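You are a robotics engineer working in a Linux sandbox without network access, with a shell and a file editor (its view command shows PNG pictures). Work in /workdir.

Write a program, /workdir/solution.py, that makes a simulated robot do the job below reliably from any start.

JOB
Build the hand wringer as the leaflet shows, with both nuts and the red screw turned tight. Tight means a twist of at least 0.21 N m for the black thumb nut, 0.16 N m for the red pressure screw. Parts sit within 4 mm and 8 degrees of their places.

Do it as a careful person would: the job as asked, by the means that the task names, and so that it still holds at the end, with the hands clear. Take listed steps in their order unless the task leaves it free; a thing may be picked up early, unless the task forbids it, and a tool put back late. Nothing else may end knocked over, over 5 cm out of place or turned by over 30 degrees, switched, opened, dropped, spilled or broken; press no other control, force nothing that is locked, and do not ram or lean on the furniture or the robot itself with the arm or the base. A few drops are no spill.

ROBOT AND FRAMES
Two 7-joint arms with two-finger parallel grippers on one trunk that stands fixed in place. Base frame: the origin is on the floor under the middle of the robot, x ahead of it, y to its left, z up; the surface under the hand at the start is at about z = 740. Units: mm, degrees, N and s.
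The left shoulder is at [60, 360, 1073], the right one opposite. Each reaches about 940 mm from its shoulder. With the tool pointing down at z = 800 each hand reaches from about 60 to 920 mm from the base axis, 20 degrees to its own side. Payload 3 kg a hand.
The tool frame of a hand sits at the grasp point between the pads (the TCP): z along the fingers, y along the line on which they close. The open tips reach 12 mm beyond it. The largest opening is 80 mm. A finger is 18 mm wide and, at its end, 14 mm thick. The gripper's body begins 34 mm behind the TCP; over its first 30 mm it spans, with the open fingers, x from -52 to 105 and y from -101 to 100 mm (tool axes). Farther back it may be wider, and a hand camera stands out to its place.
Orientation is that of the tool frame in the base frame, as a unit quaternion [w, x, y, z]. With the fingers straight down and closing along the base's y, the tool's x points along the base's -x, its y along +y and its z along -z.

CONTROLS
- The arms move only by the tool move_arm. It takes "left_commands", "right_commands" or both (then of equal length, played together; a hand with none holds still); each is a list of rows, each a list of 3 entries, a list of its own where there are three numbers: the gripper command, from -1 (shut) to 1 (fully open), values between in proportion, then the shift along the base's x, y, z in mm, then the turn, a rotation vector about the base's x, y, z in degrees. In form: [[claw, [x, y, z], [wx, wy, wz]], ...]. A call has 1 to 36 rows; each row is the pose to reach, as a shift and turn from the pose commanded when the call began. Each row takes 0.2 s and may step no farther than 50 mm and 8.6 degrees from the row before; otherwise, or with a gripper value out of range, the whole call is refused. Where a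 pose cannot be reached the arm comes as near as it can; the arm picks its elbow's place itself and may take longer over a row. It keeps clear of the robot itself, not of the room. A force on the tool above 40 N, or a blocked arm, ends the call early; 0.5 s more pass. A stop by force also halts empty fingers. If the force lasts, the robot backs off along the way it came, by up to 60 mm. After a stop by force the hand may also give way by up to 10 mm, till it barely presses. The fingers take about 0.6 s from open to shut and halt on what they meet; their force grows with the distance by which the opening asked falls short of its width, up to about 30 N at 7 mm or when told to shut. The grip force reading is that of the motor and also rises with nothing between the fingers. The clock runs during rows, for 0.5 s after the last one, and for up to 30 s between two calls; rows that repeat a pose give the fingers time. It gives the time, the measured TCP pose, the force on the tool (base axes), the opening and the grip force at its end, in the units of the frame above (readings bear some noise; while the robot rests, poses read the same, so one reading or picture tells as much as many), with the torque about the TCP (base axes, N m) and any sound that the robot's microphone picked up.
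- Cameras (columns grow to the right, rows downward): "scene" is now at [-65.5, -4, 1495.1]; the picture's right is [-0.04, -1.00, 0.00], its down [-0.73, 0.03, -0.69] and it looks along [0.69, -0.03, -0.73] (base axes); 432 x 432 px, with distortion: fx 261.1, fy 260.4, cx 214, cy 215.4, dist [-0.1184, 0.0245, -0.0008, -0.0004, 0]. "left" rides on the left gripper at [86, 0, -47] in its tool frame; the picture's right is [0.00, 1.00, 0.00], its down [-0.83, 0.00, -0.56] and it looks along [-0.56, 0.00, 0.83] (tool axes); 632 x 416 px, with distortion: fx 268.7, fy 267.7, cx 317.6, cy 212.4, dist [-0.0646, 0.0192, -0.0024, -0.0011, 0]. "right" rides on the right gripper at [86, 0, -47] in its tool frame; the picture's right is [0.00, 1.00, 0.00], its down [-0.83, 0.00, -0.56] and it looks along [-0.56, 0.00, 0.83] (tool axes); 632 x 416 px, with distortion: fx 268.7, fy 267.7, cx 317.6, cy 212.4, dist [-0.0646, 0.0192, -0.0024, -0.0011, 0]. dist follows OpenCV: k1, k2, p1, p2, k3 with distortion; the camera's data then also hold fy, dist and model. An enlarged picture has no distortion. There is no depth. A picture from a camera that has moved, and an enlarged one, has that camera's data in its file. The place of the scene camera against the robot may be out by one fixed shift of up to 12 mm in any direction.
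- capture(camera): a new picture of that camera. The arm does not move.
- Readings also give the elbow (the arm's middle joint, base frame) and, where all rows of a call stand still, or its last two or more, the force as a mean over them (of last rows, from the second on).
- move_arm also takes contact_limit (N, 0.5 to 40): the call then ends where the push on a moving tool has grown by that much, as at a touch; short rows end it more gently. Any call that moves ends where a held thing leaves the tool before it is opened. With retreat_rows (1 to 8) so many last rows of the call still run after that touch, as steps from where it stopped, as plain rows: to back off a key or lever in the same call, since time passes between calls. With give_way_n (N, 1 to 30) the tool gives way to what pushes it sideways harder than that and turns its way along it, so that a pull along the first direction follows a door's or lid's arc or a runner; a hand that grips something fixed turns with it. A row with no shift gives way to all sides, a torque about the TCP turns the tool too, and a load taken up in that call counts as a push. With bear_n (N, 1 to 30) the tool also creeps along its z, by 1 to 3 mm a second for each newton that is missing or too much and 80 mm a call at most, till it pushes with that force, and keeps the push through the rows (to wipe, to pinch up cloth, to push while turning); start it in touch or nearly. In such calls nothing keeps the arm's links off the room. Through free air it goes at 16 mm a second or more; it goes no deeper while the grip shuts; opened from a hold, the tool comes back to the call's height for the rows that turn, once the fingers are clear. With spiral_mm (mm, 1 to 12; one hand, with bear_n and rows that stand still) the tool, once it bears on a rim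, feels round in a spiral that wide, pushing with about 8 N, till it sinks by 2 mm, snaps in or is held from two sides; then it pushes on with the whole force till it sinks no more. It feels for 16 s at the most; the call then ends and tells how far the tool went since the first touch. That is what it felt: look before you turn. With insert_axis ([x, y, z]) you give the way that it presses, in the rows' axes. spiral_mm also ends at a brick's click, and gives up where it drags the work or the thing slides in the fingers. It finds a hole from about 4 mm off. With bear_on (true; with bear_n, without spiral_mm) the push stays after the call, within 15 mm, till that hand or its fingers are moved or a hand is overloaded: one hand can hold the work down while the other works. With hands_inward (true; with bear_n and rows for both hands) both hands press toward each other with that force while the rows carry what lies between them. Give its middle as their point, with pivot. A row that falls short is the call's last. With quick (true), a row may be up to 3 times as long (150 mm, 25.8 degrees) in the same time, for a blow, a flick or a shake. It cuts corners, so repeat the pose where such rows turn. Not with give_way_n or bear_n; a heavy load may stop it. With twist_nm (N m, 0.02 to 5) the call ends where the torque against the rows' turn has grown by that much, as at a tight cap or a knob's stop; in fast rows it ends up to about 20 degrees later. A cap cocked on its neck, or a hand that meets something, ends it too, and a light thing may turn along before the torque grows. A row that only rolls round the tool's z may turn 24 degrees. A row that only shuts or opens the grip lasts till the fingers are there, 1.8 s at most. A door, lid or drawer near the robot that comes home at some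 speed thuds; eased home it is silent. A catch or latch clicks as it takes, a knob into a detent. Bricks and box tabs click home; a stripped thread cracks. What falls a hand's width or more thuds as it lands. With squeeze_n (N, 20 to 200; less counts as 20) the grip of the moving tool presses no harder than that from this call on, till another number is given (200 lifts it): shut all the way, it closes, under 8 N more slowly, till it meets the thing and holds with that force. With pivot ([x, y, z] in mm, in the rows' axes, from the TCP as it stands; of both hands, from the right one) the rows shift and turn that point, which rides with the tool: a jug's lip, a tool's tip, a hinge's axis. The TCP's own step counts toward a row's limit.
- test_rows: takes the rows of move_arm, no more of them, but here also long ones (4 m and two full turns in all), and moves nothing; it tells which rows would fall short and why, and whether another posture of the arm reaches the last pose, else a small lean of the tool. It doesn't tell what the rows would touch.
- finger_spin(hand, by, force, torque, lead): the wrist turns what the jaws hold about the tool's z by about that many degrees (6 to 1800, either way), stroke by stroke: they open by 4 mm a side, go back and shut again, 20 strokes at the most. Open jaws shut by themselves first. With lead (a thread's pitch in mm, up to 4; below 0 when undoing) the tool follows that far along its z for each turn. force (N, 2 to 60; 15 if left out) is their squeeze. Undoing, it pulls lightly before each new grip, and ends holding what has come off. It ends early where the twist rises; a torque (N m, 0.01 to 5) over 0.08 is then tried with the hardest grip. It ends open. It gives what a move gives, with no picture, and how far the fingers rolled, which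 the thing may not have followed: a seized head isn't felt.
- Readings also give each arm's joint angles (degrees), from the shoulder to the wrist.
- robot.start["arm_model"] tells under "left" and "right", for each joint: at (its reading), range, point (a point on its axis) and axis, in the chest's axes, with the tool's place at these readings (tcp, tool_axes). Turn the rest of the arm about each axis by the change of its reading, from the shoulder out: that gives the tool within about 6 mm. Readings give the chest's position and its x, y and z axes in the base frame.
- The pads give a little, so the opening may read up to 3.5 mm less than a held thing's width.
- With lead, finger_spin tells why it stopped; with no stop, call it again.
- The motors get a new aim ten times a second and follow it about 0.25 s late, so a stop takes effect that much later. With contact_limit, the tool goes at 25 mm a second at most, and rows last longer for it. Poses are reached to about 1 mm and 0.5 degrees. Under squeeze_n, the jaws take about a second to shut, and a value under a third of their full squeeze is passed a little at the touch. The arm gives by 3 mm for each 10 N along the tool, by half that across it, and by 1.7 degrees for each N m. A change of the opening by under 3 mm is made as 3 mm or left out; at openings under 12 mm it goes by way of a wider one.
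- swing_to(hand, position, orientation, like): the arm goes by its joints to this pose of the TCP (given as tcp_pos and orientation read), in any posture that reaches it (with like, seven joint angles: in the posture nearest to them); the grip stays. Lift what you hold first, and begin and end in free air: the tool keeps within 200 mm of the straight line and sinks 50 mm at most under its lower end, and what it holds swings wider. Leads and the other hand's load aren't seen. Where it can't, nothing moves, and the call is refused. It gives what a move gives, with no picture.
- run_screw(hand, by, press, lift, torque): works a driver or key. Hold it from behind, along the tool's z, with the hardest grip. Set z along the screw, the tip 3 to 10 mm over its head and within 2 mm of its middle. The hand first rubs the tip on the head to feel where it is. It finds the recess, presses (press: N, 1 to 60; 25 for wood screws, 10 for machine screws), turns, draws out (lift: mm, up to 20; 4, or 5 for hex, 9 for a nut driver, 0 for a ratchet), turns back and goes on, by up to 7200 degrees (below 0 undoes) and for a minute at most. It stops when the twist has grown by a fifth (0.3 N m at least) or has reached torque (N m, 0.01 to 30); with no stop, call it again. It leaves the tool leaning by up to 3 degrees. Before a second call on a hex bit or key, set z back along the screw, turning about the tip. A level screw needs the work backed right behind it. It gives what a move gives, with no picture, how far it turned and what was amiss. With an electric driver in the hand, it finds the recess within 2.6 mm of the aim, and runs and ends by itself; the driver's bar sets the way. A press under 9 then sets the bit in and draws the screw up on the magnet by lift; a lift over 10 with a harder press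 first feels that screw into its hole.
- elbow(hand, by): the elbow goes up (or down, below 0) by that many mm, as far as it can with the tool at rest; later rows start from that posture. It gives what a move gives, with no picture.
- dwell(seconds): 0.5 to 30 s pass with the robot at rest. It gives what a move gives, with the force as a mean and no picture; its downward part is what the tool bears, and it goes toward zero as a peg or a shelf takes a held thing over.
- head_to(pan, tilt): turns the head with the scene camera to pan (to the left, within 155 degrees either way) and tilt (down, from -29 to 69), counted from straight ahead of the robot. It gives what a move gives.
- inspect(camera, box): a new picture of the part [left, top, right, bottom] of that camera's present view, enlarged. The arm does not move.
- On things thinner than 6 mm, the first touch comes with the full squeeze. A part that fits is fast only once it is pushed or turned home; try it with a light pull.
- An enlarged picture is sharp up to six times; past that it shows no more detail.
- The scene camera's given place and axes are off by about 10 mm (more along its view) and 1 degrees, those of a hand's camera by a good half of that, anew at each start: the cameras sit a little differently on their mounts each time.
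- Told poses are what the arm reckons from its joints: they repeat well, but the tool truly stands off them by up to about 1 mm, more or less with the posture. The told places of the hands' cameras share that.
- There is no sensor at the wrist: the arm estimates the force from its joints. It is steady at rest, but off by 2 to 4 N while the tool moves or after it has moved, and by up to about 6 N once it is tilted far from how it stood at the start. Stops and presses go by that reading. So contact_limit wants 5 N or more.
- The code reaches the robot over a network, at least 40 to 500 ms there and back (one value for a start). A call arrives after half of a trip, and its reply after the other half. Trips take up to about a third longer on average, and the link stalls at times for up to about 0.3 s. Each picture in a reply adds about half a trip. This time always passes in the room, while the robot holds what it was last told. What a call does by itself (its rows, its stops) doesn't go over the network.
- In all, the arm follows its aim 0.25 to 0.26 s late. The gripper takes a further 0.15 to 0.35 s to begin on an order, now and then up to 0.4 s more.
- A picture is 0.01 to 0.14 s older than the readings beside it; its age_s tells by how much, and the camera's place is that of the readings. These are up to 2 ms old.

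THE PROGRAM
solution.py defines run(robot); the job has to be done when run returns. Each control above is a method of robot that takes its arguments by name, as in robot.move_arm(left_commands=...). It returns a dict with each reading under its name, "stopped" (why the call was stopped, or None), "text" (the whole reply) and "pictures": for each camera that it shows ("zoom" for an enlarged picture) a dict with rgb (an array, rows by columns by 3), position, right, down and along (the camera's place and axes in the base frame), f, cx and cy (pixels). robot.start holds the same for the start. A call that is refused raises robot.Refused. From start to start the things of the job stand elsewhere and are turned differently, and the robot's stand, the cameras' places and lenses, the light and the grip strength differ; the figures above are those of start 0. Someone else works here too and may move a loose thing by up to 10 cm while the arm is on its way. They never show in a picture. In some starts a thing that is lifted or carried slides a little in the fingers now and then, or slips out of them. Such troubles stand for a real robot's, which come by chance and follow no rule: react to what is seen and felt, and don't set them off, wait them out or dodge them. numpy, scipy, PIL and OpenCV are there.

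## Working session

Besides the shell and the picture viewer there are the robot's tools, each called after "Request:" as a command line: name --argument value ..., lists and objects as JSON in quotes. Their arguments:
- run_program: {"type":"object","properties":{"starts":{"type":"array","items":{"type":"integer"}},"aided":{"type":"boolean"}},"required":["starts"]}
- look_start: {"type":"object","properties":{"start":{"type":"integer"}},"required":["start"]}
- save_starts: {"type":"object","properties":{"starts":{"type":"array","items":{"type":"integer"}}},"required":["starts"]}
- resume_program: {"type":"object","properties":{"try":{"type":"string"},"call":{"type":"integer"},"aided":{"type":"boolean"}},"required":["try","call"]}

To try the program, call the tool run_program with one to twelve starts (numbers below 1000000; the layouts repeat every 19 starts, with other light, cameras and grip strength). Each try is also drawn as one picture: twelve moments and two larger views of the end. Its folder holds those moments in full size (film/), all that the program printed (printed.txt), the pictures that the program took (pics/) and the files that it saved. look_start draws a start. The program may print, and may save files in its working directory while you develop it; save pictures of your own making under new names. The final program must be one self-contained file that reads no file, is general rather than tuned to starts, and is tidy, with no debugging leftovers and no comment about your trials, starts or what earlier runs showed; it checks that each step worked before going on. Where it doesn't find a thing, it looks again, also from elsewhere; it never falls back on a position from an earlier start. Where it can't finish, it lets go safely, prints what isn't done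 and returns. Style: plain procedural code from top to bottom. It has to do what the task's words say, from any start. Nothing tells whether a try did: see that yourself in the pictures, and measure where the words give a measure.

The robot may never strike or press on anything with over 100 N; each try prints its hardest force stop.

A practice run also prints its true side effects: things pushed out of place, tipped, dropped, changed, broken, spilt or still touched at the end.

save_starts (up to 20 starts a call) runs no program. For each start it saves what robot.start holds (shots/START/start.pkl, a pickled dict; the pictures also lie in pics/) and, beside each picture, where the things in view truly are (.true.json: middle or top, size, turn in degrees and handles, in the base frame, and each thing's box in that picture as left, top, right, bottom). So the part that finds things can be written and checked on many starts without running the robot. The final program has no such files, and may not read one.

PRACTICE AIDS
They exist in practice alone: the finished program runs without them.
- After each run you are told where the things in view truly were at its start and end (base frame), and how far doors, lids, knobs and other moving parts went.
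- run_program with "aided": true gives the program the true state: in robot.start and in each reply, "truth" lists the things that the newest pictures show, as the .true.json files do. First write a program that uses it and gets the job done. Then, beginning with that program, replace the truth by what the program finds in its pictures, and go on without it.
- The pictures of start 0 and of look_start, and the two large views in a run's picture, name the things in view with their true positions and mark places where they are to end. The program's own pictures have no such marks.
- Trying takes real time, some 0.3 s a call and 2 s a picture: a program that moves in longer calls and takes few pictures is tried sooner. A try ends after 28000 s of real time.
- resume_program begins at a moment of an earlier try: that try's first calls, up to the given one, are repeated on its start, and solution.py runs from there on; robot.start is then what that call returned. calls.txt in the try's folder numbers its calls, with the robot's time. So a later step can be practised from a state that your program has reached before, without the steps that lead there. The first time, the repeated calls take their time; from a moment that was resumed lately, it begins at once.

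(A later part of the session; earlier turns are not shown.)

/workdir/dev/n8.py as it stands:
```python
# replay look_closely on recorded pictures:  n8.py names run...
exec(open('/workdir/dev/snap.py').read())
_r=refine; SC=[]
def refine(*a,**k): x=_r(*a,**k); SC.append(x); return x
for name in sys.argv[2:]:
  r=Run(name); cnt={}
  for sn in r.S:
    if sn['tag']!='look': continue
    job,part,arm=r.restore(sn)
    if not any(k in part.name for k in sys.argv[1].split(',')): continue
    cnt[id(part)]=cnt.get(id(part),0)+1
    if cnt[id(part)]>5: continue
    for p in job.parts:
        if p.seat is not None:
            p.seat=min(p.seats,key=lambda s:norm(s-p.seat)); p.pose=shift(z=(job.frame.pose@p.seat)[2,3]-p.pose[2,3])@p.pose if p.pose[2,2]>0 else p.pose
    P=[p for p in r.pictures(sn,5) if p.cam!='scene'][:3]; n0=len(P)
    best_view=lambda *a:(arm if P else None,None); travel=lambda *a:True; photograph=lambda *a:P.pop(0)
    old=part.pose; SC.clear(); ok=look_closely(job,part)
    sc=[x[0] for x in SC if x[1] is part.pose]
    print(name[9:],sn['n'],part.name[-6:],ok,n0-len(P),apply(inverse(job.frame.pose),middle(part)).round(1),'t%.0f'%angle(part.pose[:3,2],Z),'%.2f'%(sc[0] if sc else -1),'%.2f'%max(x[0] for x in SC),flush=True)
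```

Request:
run_program --starts '[10,11,17,20,22,23,24,25,27,28,33,34]'

```text
start 10: the program ran to its end; ended at 386 s after 195 calls; force stops 0; side effects: none; picture: runs/021_start10/film.png
truly, at the start (base frame, mm): drip gutter middle [475.0, -485.0, 761.0], turned 0.0 degrees; crank roller middle [394.0, -72.0, 765.0], turned -90.0 degrees; plain roller middle [475.0, 176.0, 770.0], turned 0.0 degrees; bearing block middle [653.0, 375.0, 764.0], turned -77.0 degrees; red spring middle [650.0, 230.0, 761.0], turned -90.0 degrees; apron board middle [470.0, 265.0, 759.0], turned 0.0 degrees; bearing block middle [650.0, 290.0, 764.0], turned -90.0 degrees; red spring middle [650.0, 175.0, 761.0], turned -90.0 degrees; apron board middle [470.0, 347.0, 759.0], turned 0.0 degrees; black pressure beam middle [422.0, -307.0, 761.0], turned 174.0 degrees; green top bar middle [475.0, -392.0, 766.0], turned 0.0 degrees; black thumb nut middle [657.0, -392.0, 756.0], turned -34.0 degrees; black thumb nut middle [655.0, -283.0, 756.0], turned 93.0 degrees; red pressure screw middle [645.0, -480.0, 784.0], turned -90.0 degrees; screw holder middle [645.0, -480.0, 769.0], turned -90.0 degrees; wringer frame middle [565.0, -50.0, 860.0], turned -90.0 degrees
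truly, at the end (base frame, mm): drip gutter middle [564.0, -50.0, 772.0], turned 90.0 degrees; crank roller middle [561.0, -88.0, 806.0], turned -90.0 degrees; plain roller middle [475.0, 176.0, 770.0], turned 0.0 degrees; bearing block middle [653.0, 375.0, 764.0], turned -77.0 degrees; red spring middle [650.0, 230.0, 761.0], turned -90.0 degrees; apron board middle [627.0, -51.0, 838.0], turned -89.0 degrees; bearing block middle [650.0, 290.0, 764.0], turned -90.0 degrees; red spring middle [650.0, 175.0, 761.0], turned -90.0 degrees; apron board middle [470.0, 347.0, 759.0], turned 0.0 degrees; black pressure beam middle [422.0, -307.0, 761.0], turned 174.0 degrees; green top bar middle [475.0, -392.0, 766.0], turned 0.0 degrees; black thumb nut middle [657.0, -392.0, 756.0], turned -34.0 degrees; black thumb nut middle [655.0, -283.0, 756.0], turned 93.0 degrees; red pressure screw middle [645.0, -480.0, 784.0], turned -90.0 degrees; screw holder middle [645.0, -480.0, 769.0], turned -90.0 degrees
Stopped: the apron board cannot be gripped where it lies
Not done: apron board, apron board, plain roller, bearing block, bearing block, red spring, red spring, pressure beam, top bar, thumb nut, thumb nut, pressure screw

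start 11: the program ran to its end; ended at 5724 s after 2359 calls; force stops 0; side effects: none; picture: runs/021_start11/film.png
truly, at the start (base frame, mm): drip gutter middle [475.0, -385.0, 761.0], turned 0.0 degrees; crank roller middle [394.0, 28.0, 765.0], turned -90.0 degrees; plain roller middle [475.0, 276.0, 770.0], turned 0.0 degrees; bearing block middle [679.0, 467.0, 764.0], turned -112.0 degrees; red spring middle [650.0, 330.0, 761.0], turned -90.0 degrees; apron board middle [470.0, 365.0, 759.0], turned 0.0 degrees; bearing block middle [650.0, 390.0, 764.0], turned -90.0 degrees; red spring middle [650.0, 275.0, 761.0], turned -90.0 degrees; apron board middle [470.0, 447.0, 759.0], turned 0.0 degrees; black pressure beam middle [475.0, -210.0, 761.0], turned 0.0 degrees; green top bar middle [475.0, -292.0, 766.0], turned 0.0 degrees; black thumb nut middle [653.0, -269.0, 756.0], turned -91.0 degrees; black thumb nut middle [649.0, -315.0, 756.0], turned 174.0 degrees; red pressure screw middle [621.0, -351.0, 769.0], turned 22.0 degrees; screw holder middle [645.0, -380.0, 769.0], turned -90.0 degrees; wringer leaflet middle [824.0, -250.0, 873.0], turned -91.0 degrees
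truly, at the end (base frame, mm): drip gutter middle [564.0, 51.0, 772.0], turned 90.0 degrees; crank roller middle [568.0, 13.0, 806.0], turned -90.0 degrees; plain roller middle [565.0, 50.0, 869.0], turned 90.0 degrees; bearing block middle [564.0, -78.0, 889.0], turned -90.0 degrees; red spring middle [563.0, -78.0, 906.0], turned -81.0 degrees; apron board middle [626.0, 50.0, 838.0], turned -90.0 degrees; bearing block middle [564.0, 178.0, 889.0], turned -90.0 degrees; red spring middle [564.0, 178.0, 906.0], turned -83.0 degrees; apron board middle [502.0, 50.0, 838.0], turned -90.0 degrees; black pressure beam middle [564.0, 50.0, 925.0], turned 90.0 degrees; green top bar middle [563.0, 50.0, 956.0], turned 90.0 degrees; black thumb nut middle [542.0, -78.0, 968.0], turned -12.0 degrees; black thumb nut middle [587.0, 178.0, 968.0], turned -129.0 degrees; red pressure screw middle [563.0, 50.0, 964.0], turned -30.0 degrees; screw holder middle [645.0, -380.0, 769.0], turned -90.0 degrees
Stopped: the pressure screw would not go into its place
Not done: pressure screw

start 17: the program ran to its end; ended at 1218 s after 635 calls; force stops 0; side effects: none; picture: runs/021_start17/film.png
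truly, at the start (base frame, mm): drip gutter middle [575.0, -385.0, 761.0], turned 0.0 degrees; crank roller middle [494.0, 28.0, 765.0], turned -90.0 degrees; plain roller middle [575.0, 276.0, 770.0], turned 0.0 degrees; bearing block middle [750.0, 450.0, 764.0], turned -90.0 degrees; red spring middle [750.0, 330.0, 761.0], turned -90.0 degrees; apron board middle [570.0, 365.0, 759.0], turned 0.0 degrees; bearing block middle [750.0, 390.0, 764.0], turned -90.0 degrees; red spring middle [750.0, 275.0, 761.0], turned -90.0 degrees; apron board middle [570.0, 447.0, 759.0], turned 0.0 degrees; black pressure beam middle [575.0, -210.0, 761.0], turned 0.0 degrees; green top bar middle [575.0, -292.0, 766.0], turned 0.0 degrees; black thumb nut middle [764.0, -187.0, 756.0], turned -96.0 degrees; black thumb nut middle [751.0, -242.0, 756.0], turned -55.0 degrees; red pressure screw middle [745.0, -380.0, 784.0], turned -90.0 degrees; screw holder middle [745.0, -380.0, 769.0], turned -90.0 degrees; wringer frame middle [665.0, 50.0, 860.0], turned -90.0 degrees
truly, at the end (base frame, mm): drip gutter middle [664.0, 50.0, 772.0], turned 91.0 degrees; crank roller middle [669.0, 12.0, 806.0], turned -90.0 degrees; plain roller middle [666.0, 50.0, 869.0], turned 90.0 degrees; bearing block middle [664.0, 178.0, 890.0], turned 90.0 degrees; red spring middle [750.0, 330.0, 761.0], turned -90.0 degrees; apron board middle [727.0, 50.0, 838.0], turned -90.0 degrees; bearing block middle [665.0, -78.0, 890.0], turned -90.0 degrees; red spring middle [583.0, 349.0, 761.0], turned -76.0 degrees; apron board middle [602.0, 50.0, 838.0], turned -90.0 degrees; black pressure beam middle [575.0, -210.0, 761.0], turned 0.0 degrees; green top bar middle [575.0, -292.0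, 766.0], turned 0.0 degrees; black thumb nut middle [764.0, -187.0, 756.0], turned -96.0 degrees; black thumb nut middle [751.0, -242.0, 756.0], turned -55.0 degrees; red pressure screw middle [745.0, -380.0, 784.0], turned -90.0 degrees
Stopped: the red spring would not go into its place
Not done: red spring, red spring, pressure beam, top bar, thumb nut, thumb nut, pressure screw

start 20: the program ran to its end; ended at 7200 s after 2585 calls; force stops 0; side effects: none; picture: runs/021_start20/film.png
truly, at the start (base frame, mm): drip gutter middle [425.0, -435.0, 761.0], turned 0.0 degrees; crank roller middle [344.0, -22.0, 765.0], turned -90.0 degrees; plain roller middle [425.0, 226.0, 770.0], turned 0.0 degrees; bearing block middle [650.0, 445.0, 758.0], turned 3.0 degrees; red spring middle [600.0, 280.0, 761.0], turned -90.0 degrees; apron board middle [420.0, 315.0, 759.0], turned 0.0 degrees; bearing block middle [600.0, 340.0, 764.0], turned -90.0 degrees; red spring middle [600.0, 225.0, 761.0], turned -90.0 degrees; apron board middle [420.0, 397.0, 759.0], turned 0.0 degrees; black pressure beam middle [425.0, -260.0, 761.0], turned 0.0 degrees; green top bar middle [425.0, -342.0, 766.0], turned 0.0 degrees; black thumb nut middle [600.0, -280.0, 756.0], turned -90.0 degrees; black thumb nut middle [611.0, -211.0, 756.0], turned -98.0 degrees; red pressure screw middle [595.0, -430.0, 784.0], turned -90.0 degrees; wringer leaflet middle [781.0, -371.0, 873.0], turned -85.0 degrees; wringer frame middle [515.0, 0.0, 860.0], turned -90.0 degrees
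truly, at the end (base frame, mm): drip gutter middle [515.0, 0.0, 772.0], turned 90.0 degrees; crank roller middle [516.0, -37.0, 805.0], turned -90.0 degrees; plain roller middle [516.0, 0.0, 869.0], turned 90.0 degrees; bearing block middle [515.0, 128.0, 889.0], turned -90.0 degrees; red spring middle [513.0, -129.0, 906.0], turned -73.0 degrees; apron board middle [453.0, 0.0, 838.0], turned -90.0 degrees; bearing block middle [514.0, -129.0, 889.0], turned -90.0 degrees; red spring middle [514.0, 128.0, 906.0], turned -126.0 degrees; apron board middle [576.0, 0.0, 838.0], turned -90.0 degrees; black pressure beam middle [514.0, 0.0, 925.0], turned 90.0 degrees; green top bar middle [515.0, 0.0, 956.0], turned 90.0 degrees; black thumb nut middle [538.0, 128.0, 968.0], turned 94.0 degrees; black thumb nut middle [492.0, -128.0, 968.0], turned 70.0 degrees; red pressure screw middle [515.0, 0.0, 964.0], turned -2.0 degrees; screw holder middle [595.0, -430.0, 769.0], turned -90.0 degrees
Stopped: the pressure screw would not go into its place
Not done: pressure screw

start 22: the program ran to its end; ended at 6626 s after 2449 calls; force stops 0; side effects: none; picture: runs/021_start22/film.png
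truly, at the start (base frame, mm): drip gutter middle [525.0, -435.0, 761.0], turned 0.0 degrees; crank roller middle [444.0, -22.0, 765.0], turned -90.0 degrees; plain roller middle [525.0, 226.0, 770.0], turned 0.0 degrees; bearing block middle [700.0, 400.0, 764.0], turned -90.0 degrees; red spring middle [700.0, 280.0, 761.0], turned -90.0 degrees; apron board middle [520.0, 315.0, 759.0], turned 0.0 degrees; bearing block middle [700.0, 340.0, 764.0], turned -90.0 degrees; red spring middle [700.0, 225.0, 761.0], turned -90.0 degrees; apron board middle [520.0, 397.0, 759.0], turned 0.0 degrees; black pressure beam middle [525.0, -260.0, 761.0], turned 0.0 degrees; green top bar middle [525.0, -342.0, 766.0], turned 0.0 degrees; black thumb nut middle [702.0, -206.0, 756.0], turned -15.0 degrees; black thumb nut middle [700.0, -340.0, 756.0], turned -90.0 degrees; red pressure screw middle [695.0, -430.0, 784.0], turned -90.0 degrees; wringer frame middle [615.0, 0.0, 860.0], turned -90.0 degrees; blue work board middle [550.0, -20.0, 747.0], turned -90.0 degrees
truly, at the end (base frame, mm): drip gutter middle [614.0, 1.0, 772.0], turned 91.0 degrees; crank roller middle [616.0, -38.0, 805.0], turned -90.0 degrees; plain roller middle [616.0, 1.0, 869.0], turned 90.0 degrees; bearing block middle [615.0, 128.0, 889.0], turned 90.0 degrees; red spring middle [613.0, -128.0, 906.0], turned -89.0 degrees; apron board middle [552.0, 1.0, 838.0], turned -90.0 degrees; bearing block middle [614.0, -128.0, 889.0], turned -90.0 degrees; red spring middle [615.0, 128.0, 906.0], turned 108.0 degrees; apron board middle [677.0, 0.0, 838.0], turned -90.0 degrees; black pressure beam middle [614.0, 0.0, 925.0], turned 90.0 degrees; green top bar middle [615.0, 0.0, 956.0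], turned 90.0 degrees; black thumb nut middle [592.0, -127.0, 968.0], turned 127.0 degrees; black thumb nut middle [638.0, 129.0, 968.0], turned 52.0 degrees; red pressure screw middle [615.0, 0.0, 964.0], turned -17.0 degrees; screw holder middle [695.0, -430.0, 769.0], turned -90.0 degrees
Stopped: the pressure screw would not go into its place
Not done: pressure screw

start 23: the program ran to its end; ended at 10859 s after 4132 calls; force stops 0; side effects: none; picture: runs/021_start23/film.png
truly, at the start (base frame, mm): drip gutter middle [380.0, -481.0, 761.0], turned 177.0 degrees; crank roller middle [394.0, -72.0, 765.0], turned -90.0 degrees; plain roller middle [475.0, 176.0, 770.0], turned 0.0 degrees; bearing block middle [650.0, 350.0, 764.0], turned -90.0 degrees; red spring middle [650.0, 230.0, 761.0], turned -90.0 degrees; apron board middle [470.0, 265.0, 759.0], turned 0.0 degrees; bearing block middle [650.0, 290.0, 764.0], turned -90.0 degrees; red spring middle [650.0, 175.0, 761.0], turned -90.0 degrees; apron board middle [470.0, 347.0, 759.0], turned 0.0 degrees; black pressure beam middle [475.0, -310.0, 761.0], turned 0.0 degrees; green top bar middle [475.0, -392.0, 766.0], turned 0.0 degrees; black thumb nut middle [651.0, -285.0, 756.0], turned -55.0 degrees; black thumb nut middle [650.0, -390.0, 756.0], turned -90.0 degrees; red pressure screw middle [658.0, -512.0, 780.0], turned -146.0 degrees; screw holder middle [645.0, -480.0, 769.0], turned -90.0 degrees; wringer frame middle [565.0, -50.0, 860.0], turned -90.0 degrees
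truly, at the end (base frame, mm): drip gutter middle [564.0, -49.0, 772.0], turned -90.0 degrees; crank roller middle [569.0, -87.0, 806.0], turned -90.0 degrees; plain roller middle [564.0, -48.0, 869.0], turned 90.0 degrees; bearing block middle [565.0, 78.0, 889.0], turned 90.0 degrees; red spring middle [566.0, 78.0, 906.0], turned 104.0 degrees; apron board middle [627.0, -49.0, 838.0], turned -90.0 degrees; bearing block middle [564.0, -177.0, 889.0], turned -90.0 degrees; red spring middle [564.0, -177.0, 906.0], turned 59.0 degrees; apron board middle [503.0, -49.0, 838.0], turned -90.0 degrees; black pressure beam middle [565.0, -49.0, 925.0], turned 90.0 degrees; green top bar middle [564.0, -50.0, 956.0], turned 90.0 degrees; black thumb nut middle [587.0, 78.0, 968.0], turned 165.0 degrees; black thumb nut middle [542.0, -178.0, 968.0], turned 70.0 degrees; red pressure screw middle [564.0, -50.0, 964.0], turned -59.0 degrees; screw holder middle [645.0, -480.0, 769.0], turned -90.0 degrees
Stopped: the pressure screw would not go into its place
Not done: pressure screw

start 24: the program ran to its end; ended at 14 s after 11 calls; force stops 0; side effects: none; picture: runs/021_start24/film.png
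truly, at the start (base frame, mm): drip gutter middle [425.0, -435.0, 761.0], turned 0.0 degrees; crank roller middle [344.0, -22.0, 765.0], turned -90.0 degrees; plain roller middle [425.0, 226.0, 770.0], turned 0.0 degrees; bearing block middle [600.0, 400.0, 764.0], turned -90.0 degrees; red spring middle [600.0, 280.0, 761.0], turned -90.0 degrees; apron board middle [420.0, 315.0, 759.0], turned 0.0 degrees; bearing block middle [600.0, 340.0, 764.0], turned -90.0 degrees; red spring middle [600.0, 225.0, 761.0], turned -90.0 degrees; apron board middle [420.0, 397.0, 759.0], turned 0.0 degrees; black pressure beam middle [425.0, -260.0, 761.0], turned 0.0 degrees; green top bar middle [425.0, -342.0, 766.0], turned 0.0 degrees; black thumb nut middle [598.0, -246.0, 756.0], turned 92.0 degrees; black thumb nut middle [600.0, -340.0, 756.0], turned -90.0 degrees; red pressure screw middle [582.0, -486.0, 775.0], turned -175.0 degrees; screw holder middle [595.0, -430.0, 769.0], turned -90.0 degrees; wringer leaflet middle [808.0, -367.0, 873.0], turned -94.0 degrees
truly, at the end (base frame, mm): drip gutter middle [425.0, -435.0, 761.0], turned 0.0 degrees; crank roller middle [344.0, -22.0, 765.0], turned -90.0 degrees; plain roller middle [425.0, 226.0, 770.0], turned 0.0 degrees; bearing block middle [600.0, 400.0, 764.0], turned -90.0 degrees; red spring middle [600.0, 280.0, 761.0], turned -90.0 degrees; apron board middle [420.0, 315.0, 759.0], turned 0.0 degrees; bearing block middle [600.0, 340.0, 764.0], turned -90.0 degrees; red spring middle [600.0, 225.0, 761.0], turned -90.0 degrees; apron board middle [420.0, 397.0, 759.0], turned 0.0 degrees; black pressure beam middle [425.0, -260.0, 761.0], turned 0.0 degrees; green top bar middle [425.0, -342.0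, 766.0], turned 0.0 degrees; black thumb nut middle [598.0, -246.0, 756.0], turned 92.0 degrees; black thumb nut middle [600.0, -340.0, 756.0], turned -90.0 degrees; red pressure screw middle [582.0, -486.0, 775.0], turned -175.0 degrees; screw holder middle [595.0, -430.0, 769.0], turned -90.0 degrees
Stopped: the frame was not found
Not done: drip gutter, crank roller, apron board, apron board, plain roller, bearing block, bearing block, red spring, red spring, pressure beam, top bar, thumb nut, thumb nut, pressure screw

start 25: the program ran to its end; ended at 3803 s after 1520 calls; force stops 0; side effects: none; picture: runs/021_start25/film.png
truly, at the start (base frame, mm): drip gutter middle [525.0, -435.0, 761.0], turned 0.0 degrees; crank roller middle [444.0, -22.0, 765.0], turned -90.0 degrees; plain roller middle [525.0, 226.0, 770.0], turned 0.0 degrees; bearing block middle [727.0, 428.0, 764.0], turned 92.0 degrees; red spring middle [700.0, 280.0, 761.0], turned -90.0 degrees; apron board middle [520.0, 315.0, 759.0], turned 0.0 degrees; bearing block middle [700.0, 340.0, 764.0], turned -90.0 degrees; red spring middle [700.0, 225.0, 761.0], turned -90.0 degrees; apron board middle [520.0, 397.0, 759.0], turned 0.0 degrees; black pressure beam middle [525.0, -260.0, 761.0], turned 0.0 degrees; green top bar middle [525.0, -342.0, 766.0], turned 0.0 degrees; black thumb nut middle [695.0, -259.0, 756.0], turned 88.0 degrees; black thumb nut middle [705.0, -370.0, 756.0], turned -14.0 degrees; red pressure screw middle [674.0, -492.0, 769.0], turned -106.0 degrees; wringer frame middle [615.0, 0.0, 860.0], turned -90.0 degrees; screw holder middle [695.0, -430.0, 769.0], turned -90.0 degrees
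truly, at the end (base frame, mm): drip gutter middle [614.0, 1.0, 772.0], turned 90.0 degrees; crank roller middle [619.0, -36.0, 806.0], turned -90.0 degrees; plain roller middle [614.0, 0.0, 869.0], turned 90.0 degrees; bearing block middle [615.0, -128.0, 889.0], turned 90.0 degrees; red spring middle [617.0, -128.0, 906.0], turned -72.0 degrees; apron board middle [553.0, 0.0, 838.0], turned -90.0 degrees; bearing block middle [615.0, 128.0, 889.0], turned 90.0 degrees; red spring middle [615.0, 128.0, 906.0], turned -146.0 degrees; apron board middle [676.0, 1.0, 838.0], turned -90.0 degrees; black pressure beam middle [615.0, 1.0, 925.0], turned 90.0 degrees; green top bar middle [615.0, 0.0, 956.0], turned 90.0 degrees; black thumb nut middle [637.0, 128.0, 968.0], turned -18.0 degrees; black thumb nut middle [705.0, -370.0, 756.0], turned -14.0 degrees; red pressure screw middle [674.0, -492.0, 769.0], turned -126.0 degrees; screw holder middle [695.0, -430.0, 769.0], turned -90.0 degrees
Stopped: the thumb nut would not go into its place
Not done: thumb nut, thumb nut, pressure screw

start 27: the program ran to its end; ended at 3097 s after 1352 calls; force stops 0; side effects: none; picture: runs/021_start27/film.png
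truly, at the start (base frame, mm): drip gutter middle [425.0, -335.0, 761.0], turned 0.0 degrees; crank roller middle [344.0, 78.0, 765.0], turned -90.0 degrees; plain roller middle [425.0, 326.0, 770.0], turned 0.0 degrees; bearing block middle [614.0, 530.0, 764.0], turned 88.0 degrees; red spring middle [600.0, 380.0, 761.0], turned -90.0 degrees; apron board middle [420.0, 415.0, 759.0], turned 0.0 degrees; bearing block middle [600.0, 440.0, 764.0], turned -90.0 degrees; red spring middle [600.0, 325.0, 761.0], turned -90.0 degrees; apron board middle [420.0, 497.0, 759.0], turned 0.0 degrees; black pressure beam middle [425.0, -160.0, 761.0], turned 0.0 degrees; green top bar middle [425.0, -242.0, 766.0], turned 0.0 degrees; black thumb nut middle [600.0, -180.0, 756.0], turned -90.0 degrees; black thumb nut middle [600.0, -240.0, 756.0], turned -90.0 degrees; red pressure screw middle [587.0, -388.0, 769.0], turned -65.0 degrees; wringer leaflet middle [783.0, -207.0, 873.0], turned -80.0 degrees; wringer frame middle [515.0, 100.0, 860.0], turned -90.0 degrees
truly, at the end (base frame, mm): drip gutter middle [515.0, 98.0, 772.0], turned 90.0 degrees; crank roller middle [518.0, 62.0, 805.0], turned -90.0 degrees; plain roller middle [514.0, 99.0, 869.0], turned 90.0 degrees; bearing block middle [515.0, 227.0, 889.0], turned -90.0 degrees; red spring middle [515.0, -29.0, 906.0], turned -124.0 degrees; apron board middle [454.0, 99.0, 838.0], turned -90.0 degrees; bearing block middle [515.0, -29.0, 889.0], turned -90.0 degrees; red spring middle [516.0, 227.0, 906.0], turned 143.0 degrees; apron board middle [576.0, 98.0, 838.0], turned -90.0 degrees; black pressure beam middle [515.0, 100.0, 925.0], turned 90.0 degrees; green top bar middle [515.0, 99.0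, 956.0], turned 90.0 degrees; black thumb nut middle [537.0, 227.0, 968.0], turned -20.0 degrees; black thumb nut middle [492.0, -28.0, 968.0], turned -33.0 degrees; red pressure screw middle [515.0, 99.0, 972.0], turned 34.0 degrees; screw holder middle [593.0, -328.0, 769.0], turned -93.0 degrees
Stopped: the pressure screw would not go into its place
Not done: pressure screw

start 28: the program ran to its end; ended at 330 s after 184 calls; force stops 0; side effects: none; picture: runs/021_start28/film.png
truly, at the start (base frame, mm): drip gutter middle [475.0, -385.0, 761.0], turned 0.0 degrees; crank roller middle [394.0, 28.0, 765.0], turned -90.0 degrees; plain roller middle [475.0, 276.0, 770.0], turned 0.0 degrees; bearing block middle [650.0, 450.0, 764.0], turned -90.0 degrees; red spring middle [623.0, 536.0, 750.0], turned -4.0 degrees; apron board middle [470.0, 365.0, 759.0], turned 0.0 degrees; bearing block middle [650.0, 390.0, 764.0], turned -90.0 degrees; red spring middle [650.0, 275.0, 761.0], turned -90.0 degrees; apron board middle [470.0, 447.0, 759.0], turned 0.0 degrees; black pressure beam middle [475.0, -210.0, 761.0], turned 0.0 degrees; green top bar middle [475.0, -292.0, 766.0], turned 0.0 degrees; black thumb nut middle [659.0, -156.0, 756.0], turned 89.0 degrees; black thumb nut middle [650.0, -290.0, 756.0], turned -90.0 degrees; red pressure screw middle [645.0, -380.0, 784.0], turned -90.0 degrees; wringer frame middle [565.0, 50.0, 860.0], turned -90.0 degrees; screw holder middle [645.0, -380.0, 769.0], turned -90.0 degrees
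truly, at the end (base frame, mm): drip gutter middle [565.0, 51.0, 772.0], turned 90.0 degrees; crank roller middle [562.0, 12.0, 806.0], turned -90.0 degrees; plain roller middle [475.0, 276.0, 770.0], turned 0.0 degrees; bearing block middle [650.0, 450.0, 764.0], turned -90.0 degrees; red spring middle [623.0, 536.0, 750.0], turned -4.0 degrees; apron board middle [627.0, 49.0, 838.0], turned -90.0 degrees; bearing block middle [650.0, 390.0, 764.0], turned -90.0 degrees; red spring middle [650.0, 275.0, 761.0], turned -90.0 degrees; apron board middle [470.0, 447.0, 759.0], turned 0.0 degrees; black pressure beam middle [475.0, -210.0, 761.0], turned 0.0 degrees; green top bar middle [475.0, -292.0, 766.0], turned 0.0 degrees; black thumb nut middle [659.0, -156.0, 756.0], turned 89.0 degrees; black thumb nut middle [650.0, -290.0, 756.0], turned -90.0 degrees; red pressure screw middle [645.0, -380.0, 784.0], turned -90.0 degrees; screw holder middle [645.0, -380.0, 769.0], turned -90.0 degrees
Stopped: the apron board cannot be gripped where it lies
Not done: apron board, apron board, plain roller, bearing block, bearing block, red spring, red spring, pressure beam, top bar, thumb nut, thumb nut, pressure screw

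start 33: the program ran to its end; ended at 2834 s after 1145 calls; force stops 0; side effects: none; picture: runs/021_start33/film.png
truly, at the start (base frame, mm): drip gutter middle [525.0, -435.0, 761.0], turned 0.0 degrees; crank roller middle [444.0, -22.0, 765.0], turned -90.0 degrees; plain roller middle [525.0, 226.0, 770.0], turned 0.0 degrees; bearing block middle [751.0, 443.0, 758.0], turned 169.0 degrees; red spring middle [690.0, 419.0, 761.0], turned 163.0 degrees; apron board middle [520.0, 315.0, 759.0], turned 0.0 degrees; bearing block middle [700.0, 340.0, 764.0], turned -90.0 degrees; red spring middle [700.0, 225.0, 761.0], turned -90.0 degrees; apron board middle [520.0, 397.0, 759.0], turned 0.0 degrees; black pressure beam middle [480.0, -254.0, 761.0], turned -178.0 degrees; green top bar middle [525.0, -342.0, 766.0], turned 0.0 degrees; black thumb nut middle [700.0, -280.0, 756.0], turned -90.0 degrees; black thumb nut middle [700.0, -340.0, 756.0], turned -90.0 degrees; red pressure screw middle [670.0, -539.0, 753.0], turned -8.0 degrees; wringer frame middle [615.0, 0.0, 860.0], turned -90.0 degrees; blue work board middle [550.0, -20.0, 747.0], turned -90.0 degrees
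truly, at the end (base frame, mm): drip gutter middle [615.0, 1.0, 772.0], turned 91.0 degrees; crank roller middle [619.0, -38.0, 806.0], turned -90.0 degrees; plain roller middle [614.0, 0.0, 869.0], turned 90.0 degrees; bearing block middle [615.0, 129.0, 889.0], turned 90.0 degrees; red spring middle [616.0, -127.0, 906.0], turned 157.0 degrees; apron board middle [676.0, 0.0, 838.0], turned -90.0 degrees; bearing block middle [615.0, -128.0, 889.0], turned -90.0 degrees; red spring middle [616.0, 129.0, 906.0], turned 62.0 degrees; apron board middle [552.0, 0.0, 838.0], turned -90.0 degrees; black pressure beam middle [616.0, 2.0, 925.0], turned -90.0 degrees; green top bar middle [616.0, 0.0, 956.0], turned 90.0 degrees; black thumb nut middle [637.0, 128.0, 968.0], turned 124.0 degrees; black thumb nut middle [592.0, -128.0, 968.0], turned -31.0 degrees; red pressure screw middle [616.0, 0.0, 972.0], turned 146.0 degrees; screw holder middle [695.0, -430.0, 769.0], turned -90.0 degrees
Stopped: row 1 steps farther than a row can; nothing moved
Not done: pressure screw

start 34: the program ran to its end; ended at 2903 s after 1156 calls; force stops 0; side effects: none; picture: runs/021_start34/film.png
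truly, at the start (base frame, mm): drip gutter middle [425.0, -435.0, 761.0], turned 0.0 degrees; crank roller middle [344.0, -22.0, 765.0], turned -90.0 degrees; plain roller middle [425.0, 226.0, 770.0], turned 0.0 degrees; bearing block middle [600.0, 400.0, 764.0], turned -90.0 degrees; red spring middle [600.0, 280.0, 761.0], turned -90.0 degrees; apron board middle [420.0, 315.0, 759.0], turned 0.0 degrees; bearing block middle [600.0, 340.0, 764.0], turned -90.0 degrees; red spring middle [600.0, 225.0, 761.0], turned -90.0 degrees; apron board middle [420.0, 397.0, 759.0], turned 0.0 degrees; black pressure beam middle [403.0, -270.0, 761.0], turned 180.0 degrees; green top bar middle [425.0, -342.0, 766.0], turned 0.0 degrees; black thumb nut middle [543.0, -208.0, 756.0], turned 131.0 degrees; black thumb nut middle [600.0, -340.0, 756.0], turned -90.0 degrees; red pressure screw middle [581.0, -482.0, 775.0], turned 4.0 degrees; screw holder middle [595.0, -430.0, 769.0], turned -90.0 degrees; wringer frame middle [515.0, 0.0, 860.0], turned -90.0 degrees
truly, at the end (base frame, mm): drip gutter middle [515.0, 0.0, 772.0], turned 90.0 degrees; crank roller middle [511.0, -39.0, 806.0], turned -90.0 degrees; plain roller middle [516.0, -1.0, 869.0], turned 90.0 degrees; bearing block middle [514.0, 127.0, 889.0], turned 90.0 degrees; red spring middle [513.0, -129.0, 906.0], turned -79.0 degrees; apron board middle [452.0, 0.0, 838.0], turned -90.0 degrees; bearing block middle [514.0, -129.0, 889.0], turned -90.0 degrees; red spring middle [514.0, 129.0, 906.0], turned -126.0 degrees; apron board middle [576.0, 1.0, 838.0], turned -90.0 degrees; black pressure beam middle [514.0, 0.0, 925.0], turned -90.0 degrees; green top bar middle [514.0, 0.0, 956.0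], turned 90.0 degrees; black thumb nut middle [492.0, -128.0, 968.0], turned 96.0 degrees; black thumb nut middle [537.0, 128.0, 968.0], turned -56.0 degrees; red pressure screw middle [514.0, 0.0, 972.0], turned -26.0 degrees; screw holder middle [595.0, -430.0, 769.0], turned -90.0 degrees
Stopped: row 1 steps farther than a row can; nothing moved
Not done: pressure screw
```

```bash
cd /workdir
dev/S 021 | cut -c1-420
```

```text
10: gu|ro|c0.5 N N  t385
11: gu|ro|c-0.1 bo|bo|SW ro|bl|SLIP TF IF N PD bl|sp|N SLIP N PD sp|be|ba|GF GF GF GF c-11.2 T11:0.33 nu|F18:-0.12 T3:0.38 nu|N PD F11:-0.03 F16:-0.2 F16:-0.18 F16:-0.0 F16:-0.14 F16:-0.11 F16:-0.16 F16:-0.03 F16:-0.12 F16:-0.06  t5724
17: gu|ro|c1.4 bo|bo|ro|bl|bl|N PD IF PD IF PD IF PD IF PD IF PD IF PD SLIP IF PD IF PD IF PD SLIP  t1218
20: gu|ro|GF c-0.3 bo|bo|ro|bl|bl|sp|sp|GF be|ba|c0.0 F18:-0.04 T18:0.3 nu|F21:-0.06 T1:0.33 nu|F11:-0.12 F16:-0.17 F16:-0.2 F16:-0.19 F16:-0.25 F16:-0.29 F16:-0.22 F16:-0.21 F16:-0.12 F16:-0.26 F16:-0.18 F16:-0.15  t7199
22: gu|SLIP ro|c-0.6 bo|SLIP TF IF bo|ro|bl|bl|sp|N GF LF sp|GF be|ba|c-1.5 F19:0.17 F11:0.03 T9:0.26 nu|PD T3:0.34 nu|F11:-0.12 F16:-0.17 F16:-0.23 F16:-0.26 F16:-0.2 F16:-0.2 F16:-0.19 F16:-0.24 F16:-0.1 F16:-0.17 F16:-0.25  t6625
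23: gu|GF ro|GF c-0.0 bo|bo|ro|bl|bl|sp|sp|be|ba|g GF GF GF c-7.9 F18:-0.29 F26:-0.17 F27:-0.32 T5:0.4 nu|F19:-0.14 F25:0.15 F28:-0.29 F27:-0.29 F26:-0.09 F26:0.01 F26:-0.24 T3:0.35 nu|F11:-0.21 F16:-0.08 F16:-0.03 F16:-0.07 F16:-0.18 F16:-0.05 F16:-0.14 F16:-0.21 F16:-0.11 F16:-0.17 F16:-0.06 F16:-0.1  t10858
24:  t14
25: gu|ro|c0.2 bo|bo|ro|bl|bl|sp|IF PD sp|be|ba|c-3.5 IF SLIP TF PD IF PD IF PD F17:-0.18 GF GF GF F27:-0.24 F26:-0.19 GF GF GF  t3802
27: gu|ro|GF c11.2 bo|bo|ro|bl|bl|sp|N PD N PD sp|GF GF GF be|ba|GF g c-0.7 T11:0.3 nu|F12:-0.2 F18:-0.07 F20:0.2 T1:0.34 nu|PD GF GF GF GF GF GF GF GF GF GF  t3097
28: gu|ro|c-0.8 N N  t329
33: gu|ro|GF GF c-0.5 bo|bo|ro|bl|bl|sp|N PD sp|be|ba|GF g g g c0.4 T7:0.3 nu|F12:0.06 F13:-0.2 T9:0.34 nu| t2834
34: gu|ro|c0.2 bo|bo|ro|bl|bl|sp|sp|be|ba|c-4.0 F18:-0.02 F26:-0.17 T3:0.36 nu|T11:0.37 nu|PD  t2902
```

```bash
cd /workdir; dev/F 021_start20 | awk '/DONE top bar/{f=1} f' | grep -E "finger_spin|borne|tighten|grasp|move_arm" | head -n 44 | sed 's/finger_spin right/fs/; s/move_arm right/mv/' | cut -c1-110;  dev/F 021_start20 | awk '/look pressure screw/{f=1} f' | grep -E "finger_spin|borne|tighten|grasp|move_arm" | head -n 16 | sed 's/finger_spin right/fs/; s/move_arm right/mv/' | cut -c1-110
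```

```text
1035.2 #549 grasp True 26.6 [84.6 -279.5 0.6 -0. -0. 18.2] 0.62
1084.2 #575 grasp True 27.2 [20.3 128.2 216.1 -0. 0. 176.] 0.83
1126.5 #576 fs [536.1, 128.1, 980.1] F [-0.8, -1.2, -0.8] o 42.2 720.0 
1141.9 #582 borne 0.02 -0.1 -63.3 979.0
1187.1 #584 fs [537.4, 128.1, 978.4] F [-1.7, -2.6, -2.1] o 42.1 720.0 
1203.0 #590 borne 0.03 0.02 -61.5 978.1
1255.1 #592 fs [537.3, 128.2, 977.1] F [-2.0, -1.9, 0.3] o 42.7 619.0 the twist at the wrist rose to the torqu
1263.5 #596 mv [535.6, 129.0, 977.6] F [-1.2, 0.3, -2.7] o 26.6 r11 torque grew by the amount asked
1264.6 #597 borne -0.15 -0.1 -90.2 977.6
1278.8 #599 fs [535.9, 128.2, 978.0] F [-2.5, -2.5, -2.0] o 41.6 0.0 the twist at the wrist rose to the torque
1284.2 #603 mv [535.5, 128.4, 977.7] F [-0.4, -1.3, -0.8] o 26.6 r3 torque grew by the amount asked
1285.3 #604 borne -0.07 0.02 -112.9 977.7
1299.1 #606 fs [535.5, 128.3, 977.8] F [-0.5, -0.6, -0.8] o 41.6 1.0 the twist at the wrist rose to the torque
1307.0 #610 mv [536.0, 128.9, 977.6] F [-1.3, -1.9, -2.4] o 26.6 r13 torque grew by the amount asked
1308.2 #611 borne -0.08 -0.09 -85.8 977.6
1322.5 #613 fs [536.2, 128.2, 977.5] F [-0.4, -0.6, -1.1] o 41.8 1.0 the twist at the wrist rose to the torque
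1328.0 #617 mv [535.7, 128.4, 977.6] F [-1.6, -3.5, 0.8] o 26.6 r3 torque grew by the amount asked
1329.3 #618 borne -0.07 -0.05 -112.0 977.6
1342.8 #620 fs [535.3, 128.3, 977.7] F [-2.2, -1.4, -0.1] o 41.8 2.0 the twist at the wrist rose to the torque
1348.0 #624 mv [536.2, 128.4, 977.2] F [-3.4, -3.2, 0.4] o 26.6 r3 torque grew by the amount asked
1349.1 #625 borne -0.16 -0.04 -113.2 977.2
1362.7 #627 fs [535.4, 128.4, 977.3] F [-1.3, -2.2, -2.3] o 41.8 2.0 the twist at the wrist rose to the torque
1368.0 #631 mv [536.0, 128.1, 977.5] F [-0.9, -0.4, -1.0] o 26.6 r3 torque grew by the amount asked
1369.3 #632 borne -0.12 -0.16 -114.6 977.5
1382.9 #634 fs [535.8, 128.2, 977.7] F [-0.4, -0.7, -1.0] o 41.8 1.0 the twist at the wrist rose to the torque
1387.9 #638 mv [536.1, 128.2, 977.8] F [-2.2, -2.0, -1.1] o 26.6 r3 torque grew by the amount asked
1389.2 #639 borne -0.21 -0.13 -114.9 977.9
1402.8 #641 fs [536.0, 128.2, 977.9] F [0.2, -3.2, -2.2] o 41.6 1.0 the twist at the wrist rose to the torque 
1407.9 #645 mv [535.7, 128.3, 977.6] F [-1.2, -2.5, 0.3] o 26.6 r3 torque grew by the amount asked
1409.3 #646 borne -0.0 -0.15 -113.2 977.6
1422.7 #648 fs [536.5, 127.9, 977.7] F [-1.1, -2.0, -2.1] o 41.8 2.0 the twist at the wrist rose to the torque
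1428.0 #652 mv [535.0, 128.5, 977.9] F [-1.7, -3.6, -1.2] o 26.6 r3 torque grew by the amount asked
1429.3 #653 borne 0.01 -0.09 -112.2 978.0
1443.0 #655 fs [536.0, 128.2, 977.8] F [-1.6, -0.7, -2.4] o 41.8 2.0 the twist at the wrist rose to the torque
1448.0 #659 mv [536.0, 128.4, 977.8] F [-1.3, -1.8, -1.0] o 26.6 r3 torque grew by the amount asked
1449.4 #660 borne -0.02 -0.17 -113.8 977.8
1462.9 #662 fs [536.3, 128.3, 977.9] F [-2.0, -2.2, 0.2] o 41.8 2.0 the twist at the wrist rose to the torque 
1467.9 #666 mv [535.5, 128.3, 977.9] F [0.2, -2.7, -0.9] o 26.6 r3 torque grew by the amount asked
1469.4 #667 borne -0.17 -0.07 -114.3 977.9
1483.0 #669 fs [536.2, 128.3, 977.8] F [-1.8, -2.1, -1.1] o 41.8 2.0 the twist at the wrist rose to the torque
1488.1 #673 mv [536.0, 128.3, 977.8] F [-2.3, -3.3, 0.0] o 26.6 r3 torque grew by the amount asked
1489.5 #674 borne -0.19 -0.2 -114.0 977.9
1502.9 #676 fs [535.9, 128.2, 977.9] F [-1.4, -2.6, -1.4] o 41.8 2.0 the twist at the wrist rose to the torque
1508.3 #680 mv [535.3, 128.5, 977.9] F [-2.5, -3.1, -1.5] o 26.6 r3 torque grew by the amount asked
2875.6 #1108 grasp True 38.6 [80.4 -428.6 3. -0. -0. 32.4] 0.96
2945.5 #1127 fs [515.0, -0.4, 993.9] F [-1.7, -2.5, -3.0] o 58.7 720.0 
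2960.8 #1133 borne -0.04 -0.16 -19.4 992.4
3016.6 #1135 fs [515.0, -0.9, 989.9] F [0.7, -1.4, -0.2] o 59.8 646.0 the twist at the wrist rose to the torqu
3024.3 #1139 mv [514.7, 0.5, 989.7] F [-1.6, -1.2, -0.7] o 39.0 r5 torque grew by the amount asked
3025.5 #1140 borne -0.14 -0.16 -66.7 989.5
3039.6 #1142 fs [514.8, -0.4, 990.1] F [-2.9, -1.5, -2.3] o 58.8 0.0 the twist at the wrist rose to the torque
3044.9 #1146 mv [514.5, 0.0, 990.1] F [-2.9, -2.8, -1.3] o 38.8 r2 torque grew by the amount asked
3046.2 #1147 borne -0.24 -0.2 -76.6 990.1
3060.2 #1149 fs [514.7, -0.4, 990.4] F [-3.8, -0.8, -1.4] o 58.9 0.0 the twist at the wrist rose to the torque
3065.9 #1153 mv [514.8, 0.4, 989.9] F [-2.4, -1.1, -1.3] o 38.8 r3 torque grew by the amount asked
3067.3 #1154 borne -0.09 -0.28 -73.4 989.9
3081.2 #1156 fs [515.2, -0.9, 990.1] F [-3.5, -0.4, -0.4] o 58.8 0.0 the twist at the wrist rose to the torque
3086.3 #1160 mv [514.4, 0.4, 989.8] F [-3.3, 1.4, -1.3] o 38.8 r2 torque grew by the amount asked
3087.5 #1161 borne -0.17 -0.16 -76.7 989.8
3101.2 #1163 fs [515.0, -0.6, 990.2] F [-0.6, 0.3, 0.3] o 58.8 0.0 the twist at the wrist rose to the torque a
```

```bash
cd /workdir; for s in 33 34; do dev/F 021_start$s | tail -n 5 | cut -c1-150; done; echo; for s in 11 20 22 23 25 27 33; do dev/F 021_start$s | grep -B2 "grasp False" | grep -v -E "^--|look" | awk -v s=$s '/plan/{p=$4" "$5" "$6} /move_arm/{m=$NF" z"$7} /grasp False/{print s,$2,p,m,$5,$6,$7,$8,$NF; m=""}' | head -n 7; done;  dev/F 021_start10 | tail -n 7 | cut -c1-150
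```

```text
2782.1 #1120 measure True [0.9 -0.4 190.1 -0. -0. 137.] in [0.6 0.4 60.4 -0.9 -44.9 -1.9] 0.43 1.7
2782.1 #1120 insert True 38.6
2804.4 #1131 survey frame
2818.7 #1137 look pressure screw True [1.5 -0.8 189.8 -0.1 -0. 145.9] 0.97 2.2
2834.2 #1144 end cpu 288.140140349
2868.0 #1138 move_arm right [514.7, 0.1, 997.8] F [-0.1, 0.0, 2.6] o 38.4 r12 touch
2868.0 #1140 measure True [0.2 0.6 190.2 -0.8 -0.5 159.5] in [0. 1. 59.7 2.4 -57.8 5.4] 0.42 1.7
2868.0 #1140 insert True 38.4
2885.9 #1148 look pressure screw True [-0.2 0.4 189.5 -0.1 -0.1 153.6] 0.91 2.3
2902.5 #1155 end cpu 258.666291246

11 #676 crank roller right touch z792.0] 31.7 [-0.1 1.6 75. 0.69
11 #686 crank roller right  31.4 [-0.2 0.6 75.1 0.27
11 #697 crank roller right  31.4 [-0.2 0.5 75. 0.25
11 #707 crank roller right  31.6 [-0.3 0.4 75. 0.26
20 #143 crank roller right  55.7 [-0.6 0.7 76.4 0.25
20 #447 pressure beam right  55.8 [-91.3 -258.1 3.1 0.94
22 #476 red spring left  36.0 [85.1 224.8 0.7 0.03
22 #548 pressure beam right  55.8 [-91.7 -257.9 3. 0.96
23 #91 crank roller left  56.0 [-148.9 15.8 19.9 0.29
23 #180 crank roller left  55.7 [1.2 -0.4 76. 0.25
23 #585 crank roller right touch z791.9] 31.6 [0.1 -0.6 75.4 0.84
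23 #594 crank roller right  31.4 [0.4 -0.2 75.7 0.32
23 #603 crank roller right  31.2 [0.5 -0.2 75.7 0.34
25 #1081   41.6 [23.1 127.5 209.7 0.69
25 #1090   41.6 [22.8 127.9 209.4 0.65
25 #1099   41.6 [22.8 127.9 209.4 0.56
25 #1503   42.0 [22.9 127.8 209.4 0.73
25 #1510   42.0 [22.9 127.8 209.4 0.63
25 #1517   42.0 [22.9 127.9 209.4 0.72
27 #190 crank roller left  55.6 [0.6 0.2 75.6 0.65
27 #585 pressure beam left  55.6 [1.4 0.6 165.4 0.93
27 #592 pressure beam left  55.6 [1.6 0.2 165.3 0.75
27 #603 pressure beam right  55.6 [1.5 0.2 165.4 0.9
27 #654 crank roller right touch z792.6] 31.9 [-1.8 1.4 75.1 0.36
27 #1267 crank roller right  52.6 [0.6 -0.8 188.4 0.27
27 #1276 crank roller right  52.6 [0.6 -0.6 188.4 0.26
33 #141 crank roller left  55.6 [-0.1 -0.2 76.3 0.32
33 #155 crank roller left  55.6 [-1. -0. 75.8 0.3
33 #616 crank roller right touch z792.6] 31.6 [-1.6 0.5 75.2 0.53
 358.5 #180 measure True [61.2 -0.3 106.1 0.2 0. -179.7] in [-0.1 0.4 15.3 0.5 0.6 90.2] 0.94 0.3
 363.0 #184 measure True [62.1 -1.2 84.8 0.2 0. -179.6] in [-0.2 -0.5 15.5 0.3 0.7 90.2] 0.99 0.3
 363.0 #184 insert True 49.4
 377.0 #192 look apron board True [61.8 -0.7 81.7 -0.1 1.4 0.5] 0.84 1.6
 377.0 #192 plan apron board None 0.2
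 377.0 #192 plan apron board None 0.3
 385.9 #195 end cpu 137.77227233
```

```bash
cd /workdir; dev/F 021_start17 | awk '/DONE bearing/{k++} k==2' | head -n 22 | cut -c1-140; echo;  dev/F 021_start25 | awk '/look thumb/{f=1} /borne/{exit} f' | grep -v -E "measure True.* 22[0-9]\.[0-9]* .*0\.[6-9]" | cut -c1-140 | head -n 30
```

```text
 580.8 #343 DONE bearing block [1.8 0.8]
 593.0 #350 look red spring True [85.4 223.5 1.9 0.2 -0.1 -129.2] 0.98 1.8
 593.0 #350 plan red spring None 1.2
 593.0 #350 plan red spring left 8.4 w 21.5 35.5 pick [86.9 225.5 19.2 -13.4 27.8 49.6] put [-77.6 300. 17.2 -0. 29.8 0.] 3.2
 611.4 #355 grasp True 20.6 [84.5 224.4 1.9 -0.1 -0.1 51.1] 1.0
 621.3 #360 measure True [-80.6 302.3 45. -0.1 -3.2 0.3] in [3.8 -2.4 17.2 0.4 32.7 -0.] 0.9 0.4
 626.1 #361 move_arm left [588.7, 347.5, 768.0] F [0.4, 1.0, 0.0] o 20.6 r14 touch
 629.2 #363 put down
 639.1 #369 look red spring True [-78.9 297.7 0.4 -0. -0.2 6.5] 0.96 1.4
 639.1 #369 plan red spring left 3.8 w 21.5 35.5 pick [-77.6 297.5 23.3 0.7 9.8 -8.5] put [1.4 -127. 173.7 0. 10. 0.] 1.4
 654.9 #375 grasp True 21.2 [-79.2 298.2 0.4 -0. -0.2 -8.8] 0.99
 664.9 #380 measure True [1.2 -125.5 235.6 0.1 -6.2 -0.2] in [2.6 -1.6 22.7 0.2 16.4 0.1] 0.94 0.3
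 664.9 #380 insert False 21.2
 675.8 #385 measure True [-80.3 299.6 45.1 0.3 -0.3 0.2] in [2.7 -1.5 22.5 0.1 16.6 0.1] 0.88 0.2
 683.9 #388 put down
 693.1 #394 look red spring True [-80.6 298.6 0.5 -0. -0.2 -8.6] 0.97 1.4
 693.1 #394 plan red spring left 3.8 w 21.5 35.5 pick [-79.3 298.4 23.4 0.7 9.8 -8.6] put [1.4 -127. 173.7 0. 10. 0.] 1.4
 709.0 #400 grasp True 21.2 [-81.4 298.9 0.5 -0. -0.2 -8.9] 0.99
 719.1 #405 measure True [1.8 -126. 233.8 0.2 -6.5 -0.2] in [2.6 -1.6 24.5 -0.2 16.1 0.2] 0.95 0.3
 719.1 #405 insert False 21.2
 729.7 #410 measure True [-79.4 300.4 44.8 0.1 -0.4 0.3] in [2.2 -1.5 24.5 -0.2 16.2 0.2] 0.89 0.2
 737.6 #413 put down

1406.0 #640 look thumb nut True [79.7 -257.4 0.7 0. -0.1 89.3] 0.7 2.0
1406.0 #640 plan thumb nut right 5.0 w 27.5 41.5 pick [77.8 -255.5 17.7 -23.4 9.8 132.6] put [19.9 125.6 233. 26.1 7. -148.] 1.9
1430.8 #646 grasp True 26.5 [79.9 -257.8 0.7 -0. -0.1 134.4] 0.74
1442.2 #652 measure True [22.9 125.4 256.1 0.3 -0.7 -150.1] in [2.1 -1.8 18.4 -0.3 19.8 0.1] 0.83 0.4
1452.8 #659 move_arm right [635.2, 127.3, 984.5] F [1.7, 6.3, 1.0] o 26.5 r4 touch
1465.0 #670 move_arm right [634.7, 126.6, 987.4] F [3.2, 3.1, 2.1] o 26.5 r5 touch
1473.1 #677 move_arm right [635.0, 127.1, 984.8] F [0.0, 5.8, 2.0] o 26.5 r5 touch
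1485.1 #688 move_arm right [634.5, 125.7, 988.7] F [1.3, 3.5, 1.3] o 26.5 r5 touch
1496.8 #699 move_arm right [634.6, 126.9, 984.7] F [1.2, 3.0, 3.5] o 26.5 r4 touch
1508.8 #710 move_arm right [633.9, 124.9, 988.9] F [0.6, 5.5, 0.6] o 26.5 r4 touch
1519.5 #720 move_arm right [633.9, 126.5, 986.6] F [0.0, 3.9, -0.1] o 26.5 r4 touch
1520.9 #721 insert False 26.5
1535.1 #725 move_arm right [509.3, -302.2, 843.9] F [-1.9, -0.1, 4.9] o 0.0 r3 held thing left the tool
1535.1 #725 TRAVEL FAILED right [509.15 -302.18 812.12 0.25 -160.08 0.74] [509.3 -302.2 843.9 -0.16 -159.85 0.65]
1539.1 #727 put down
1578.5 #744 stock 6.4 [('thumb nut', [-108.0, -303.0, 0.0]), ('thumb nut', [90.0, -369.0, 0.0]), ('pressure ', [49.0, -521.0, 20.0]), ('scre
1595.0 #748 look thumb nut True [-108.2 -302. 0.3 0.1 0. -88.4] 0.67 1.9
1595.0 #748 plan thumb nut right 1.5 w 27.5 41.5 pick [-108.2 -302.1 14.8 0. -0.1 61.6] put [22.3 127. 230.5 0. -0. 120.] 2.9
1611.3 #753 grasp True 26.6 [-108.4 -302. 0.3 0. -0.1 61.6] 0.59
1621.9 #758 measure True [23.2 125. 254.1 -0.1 -0.1 120.] in [1.8 -0.2 16.9 0.3 -0. 0.] 0.94 0.3
1632.5 #765 move_arm right [637.3, 127.5, 981.2] F [0.8, 2.0, 1.8] o 26.6 r5 touch
1644.6 #777 move_arm right [637.5, 127.3, 981.1] F [2.0, -0.1, 1.1] o 26.6 r4 touch
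1656.6 #788 move_arm right [637.7, 127.0, 981.3] F [-2.5, -1.3, 4.0] o 26.6 r5 touch
1667.2 #798 move_arm right [637.4, 127.0, 981.2] F [3.8, 2.2, 1.6] o 26.6 r4 touch
1679.7 #809 move_arm right [637.4, 127.1, 981.3] F [0.0, 2.0, 2.0] o 26.6 r5 touch
1687.4 #816 move_arm right [637.4, 126.9, 981.0] F [2.0, 6.5, 3.9] o 26.6 r4 touch
1698.1 #826 move_arm right [637.8, 126.9, 981.1] F [0.1, 2.0, 3.7] o 26.6 r5 touch
1699.5 #827 insert False 26.6
1709.7 #832 measure True [-110.9 -298.7 40.3 -0.3 0.4 60.1] in [-0.8 -0.5 17.4 0. -1.9 -0.1] 0.76 0.3
1719.6 #835 put down
```

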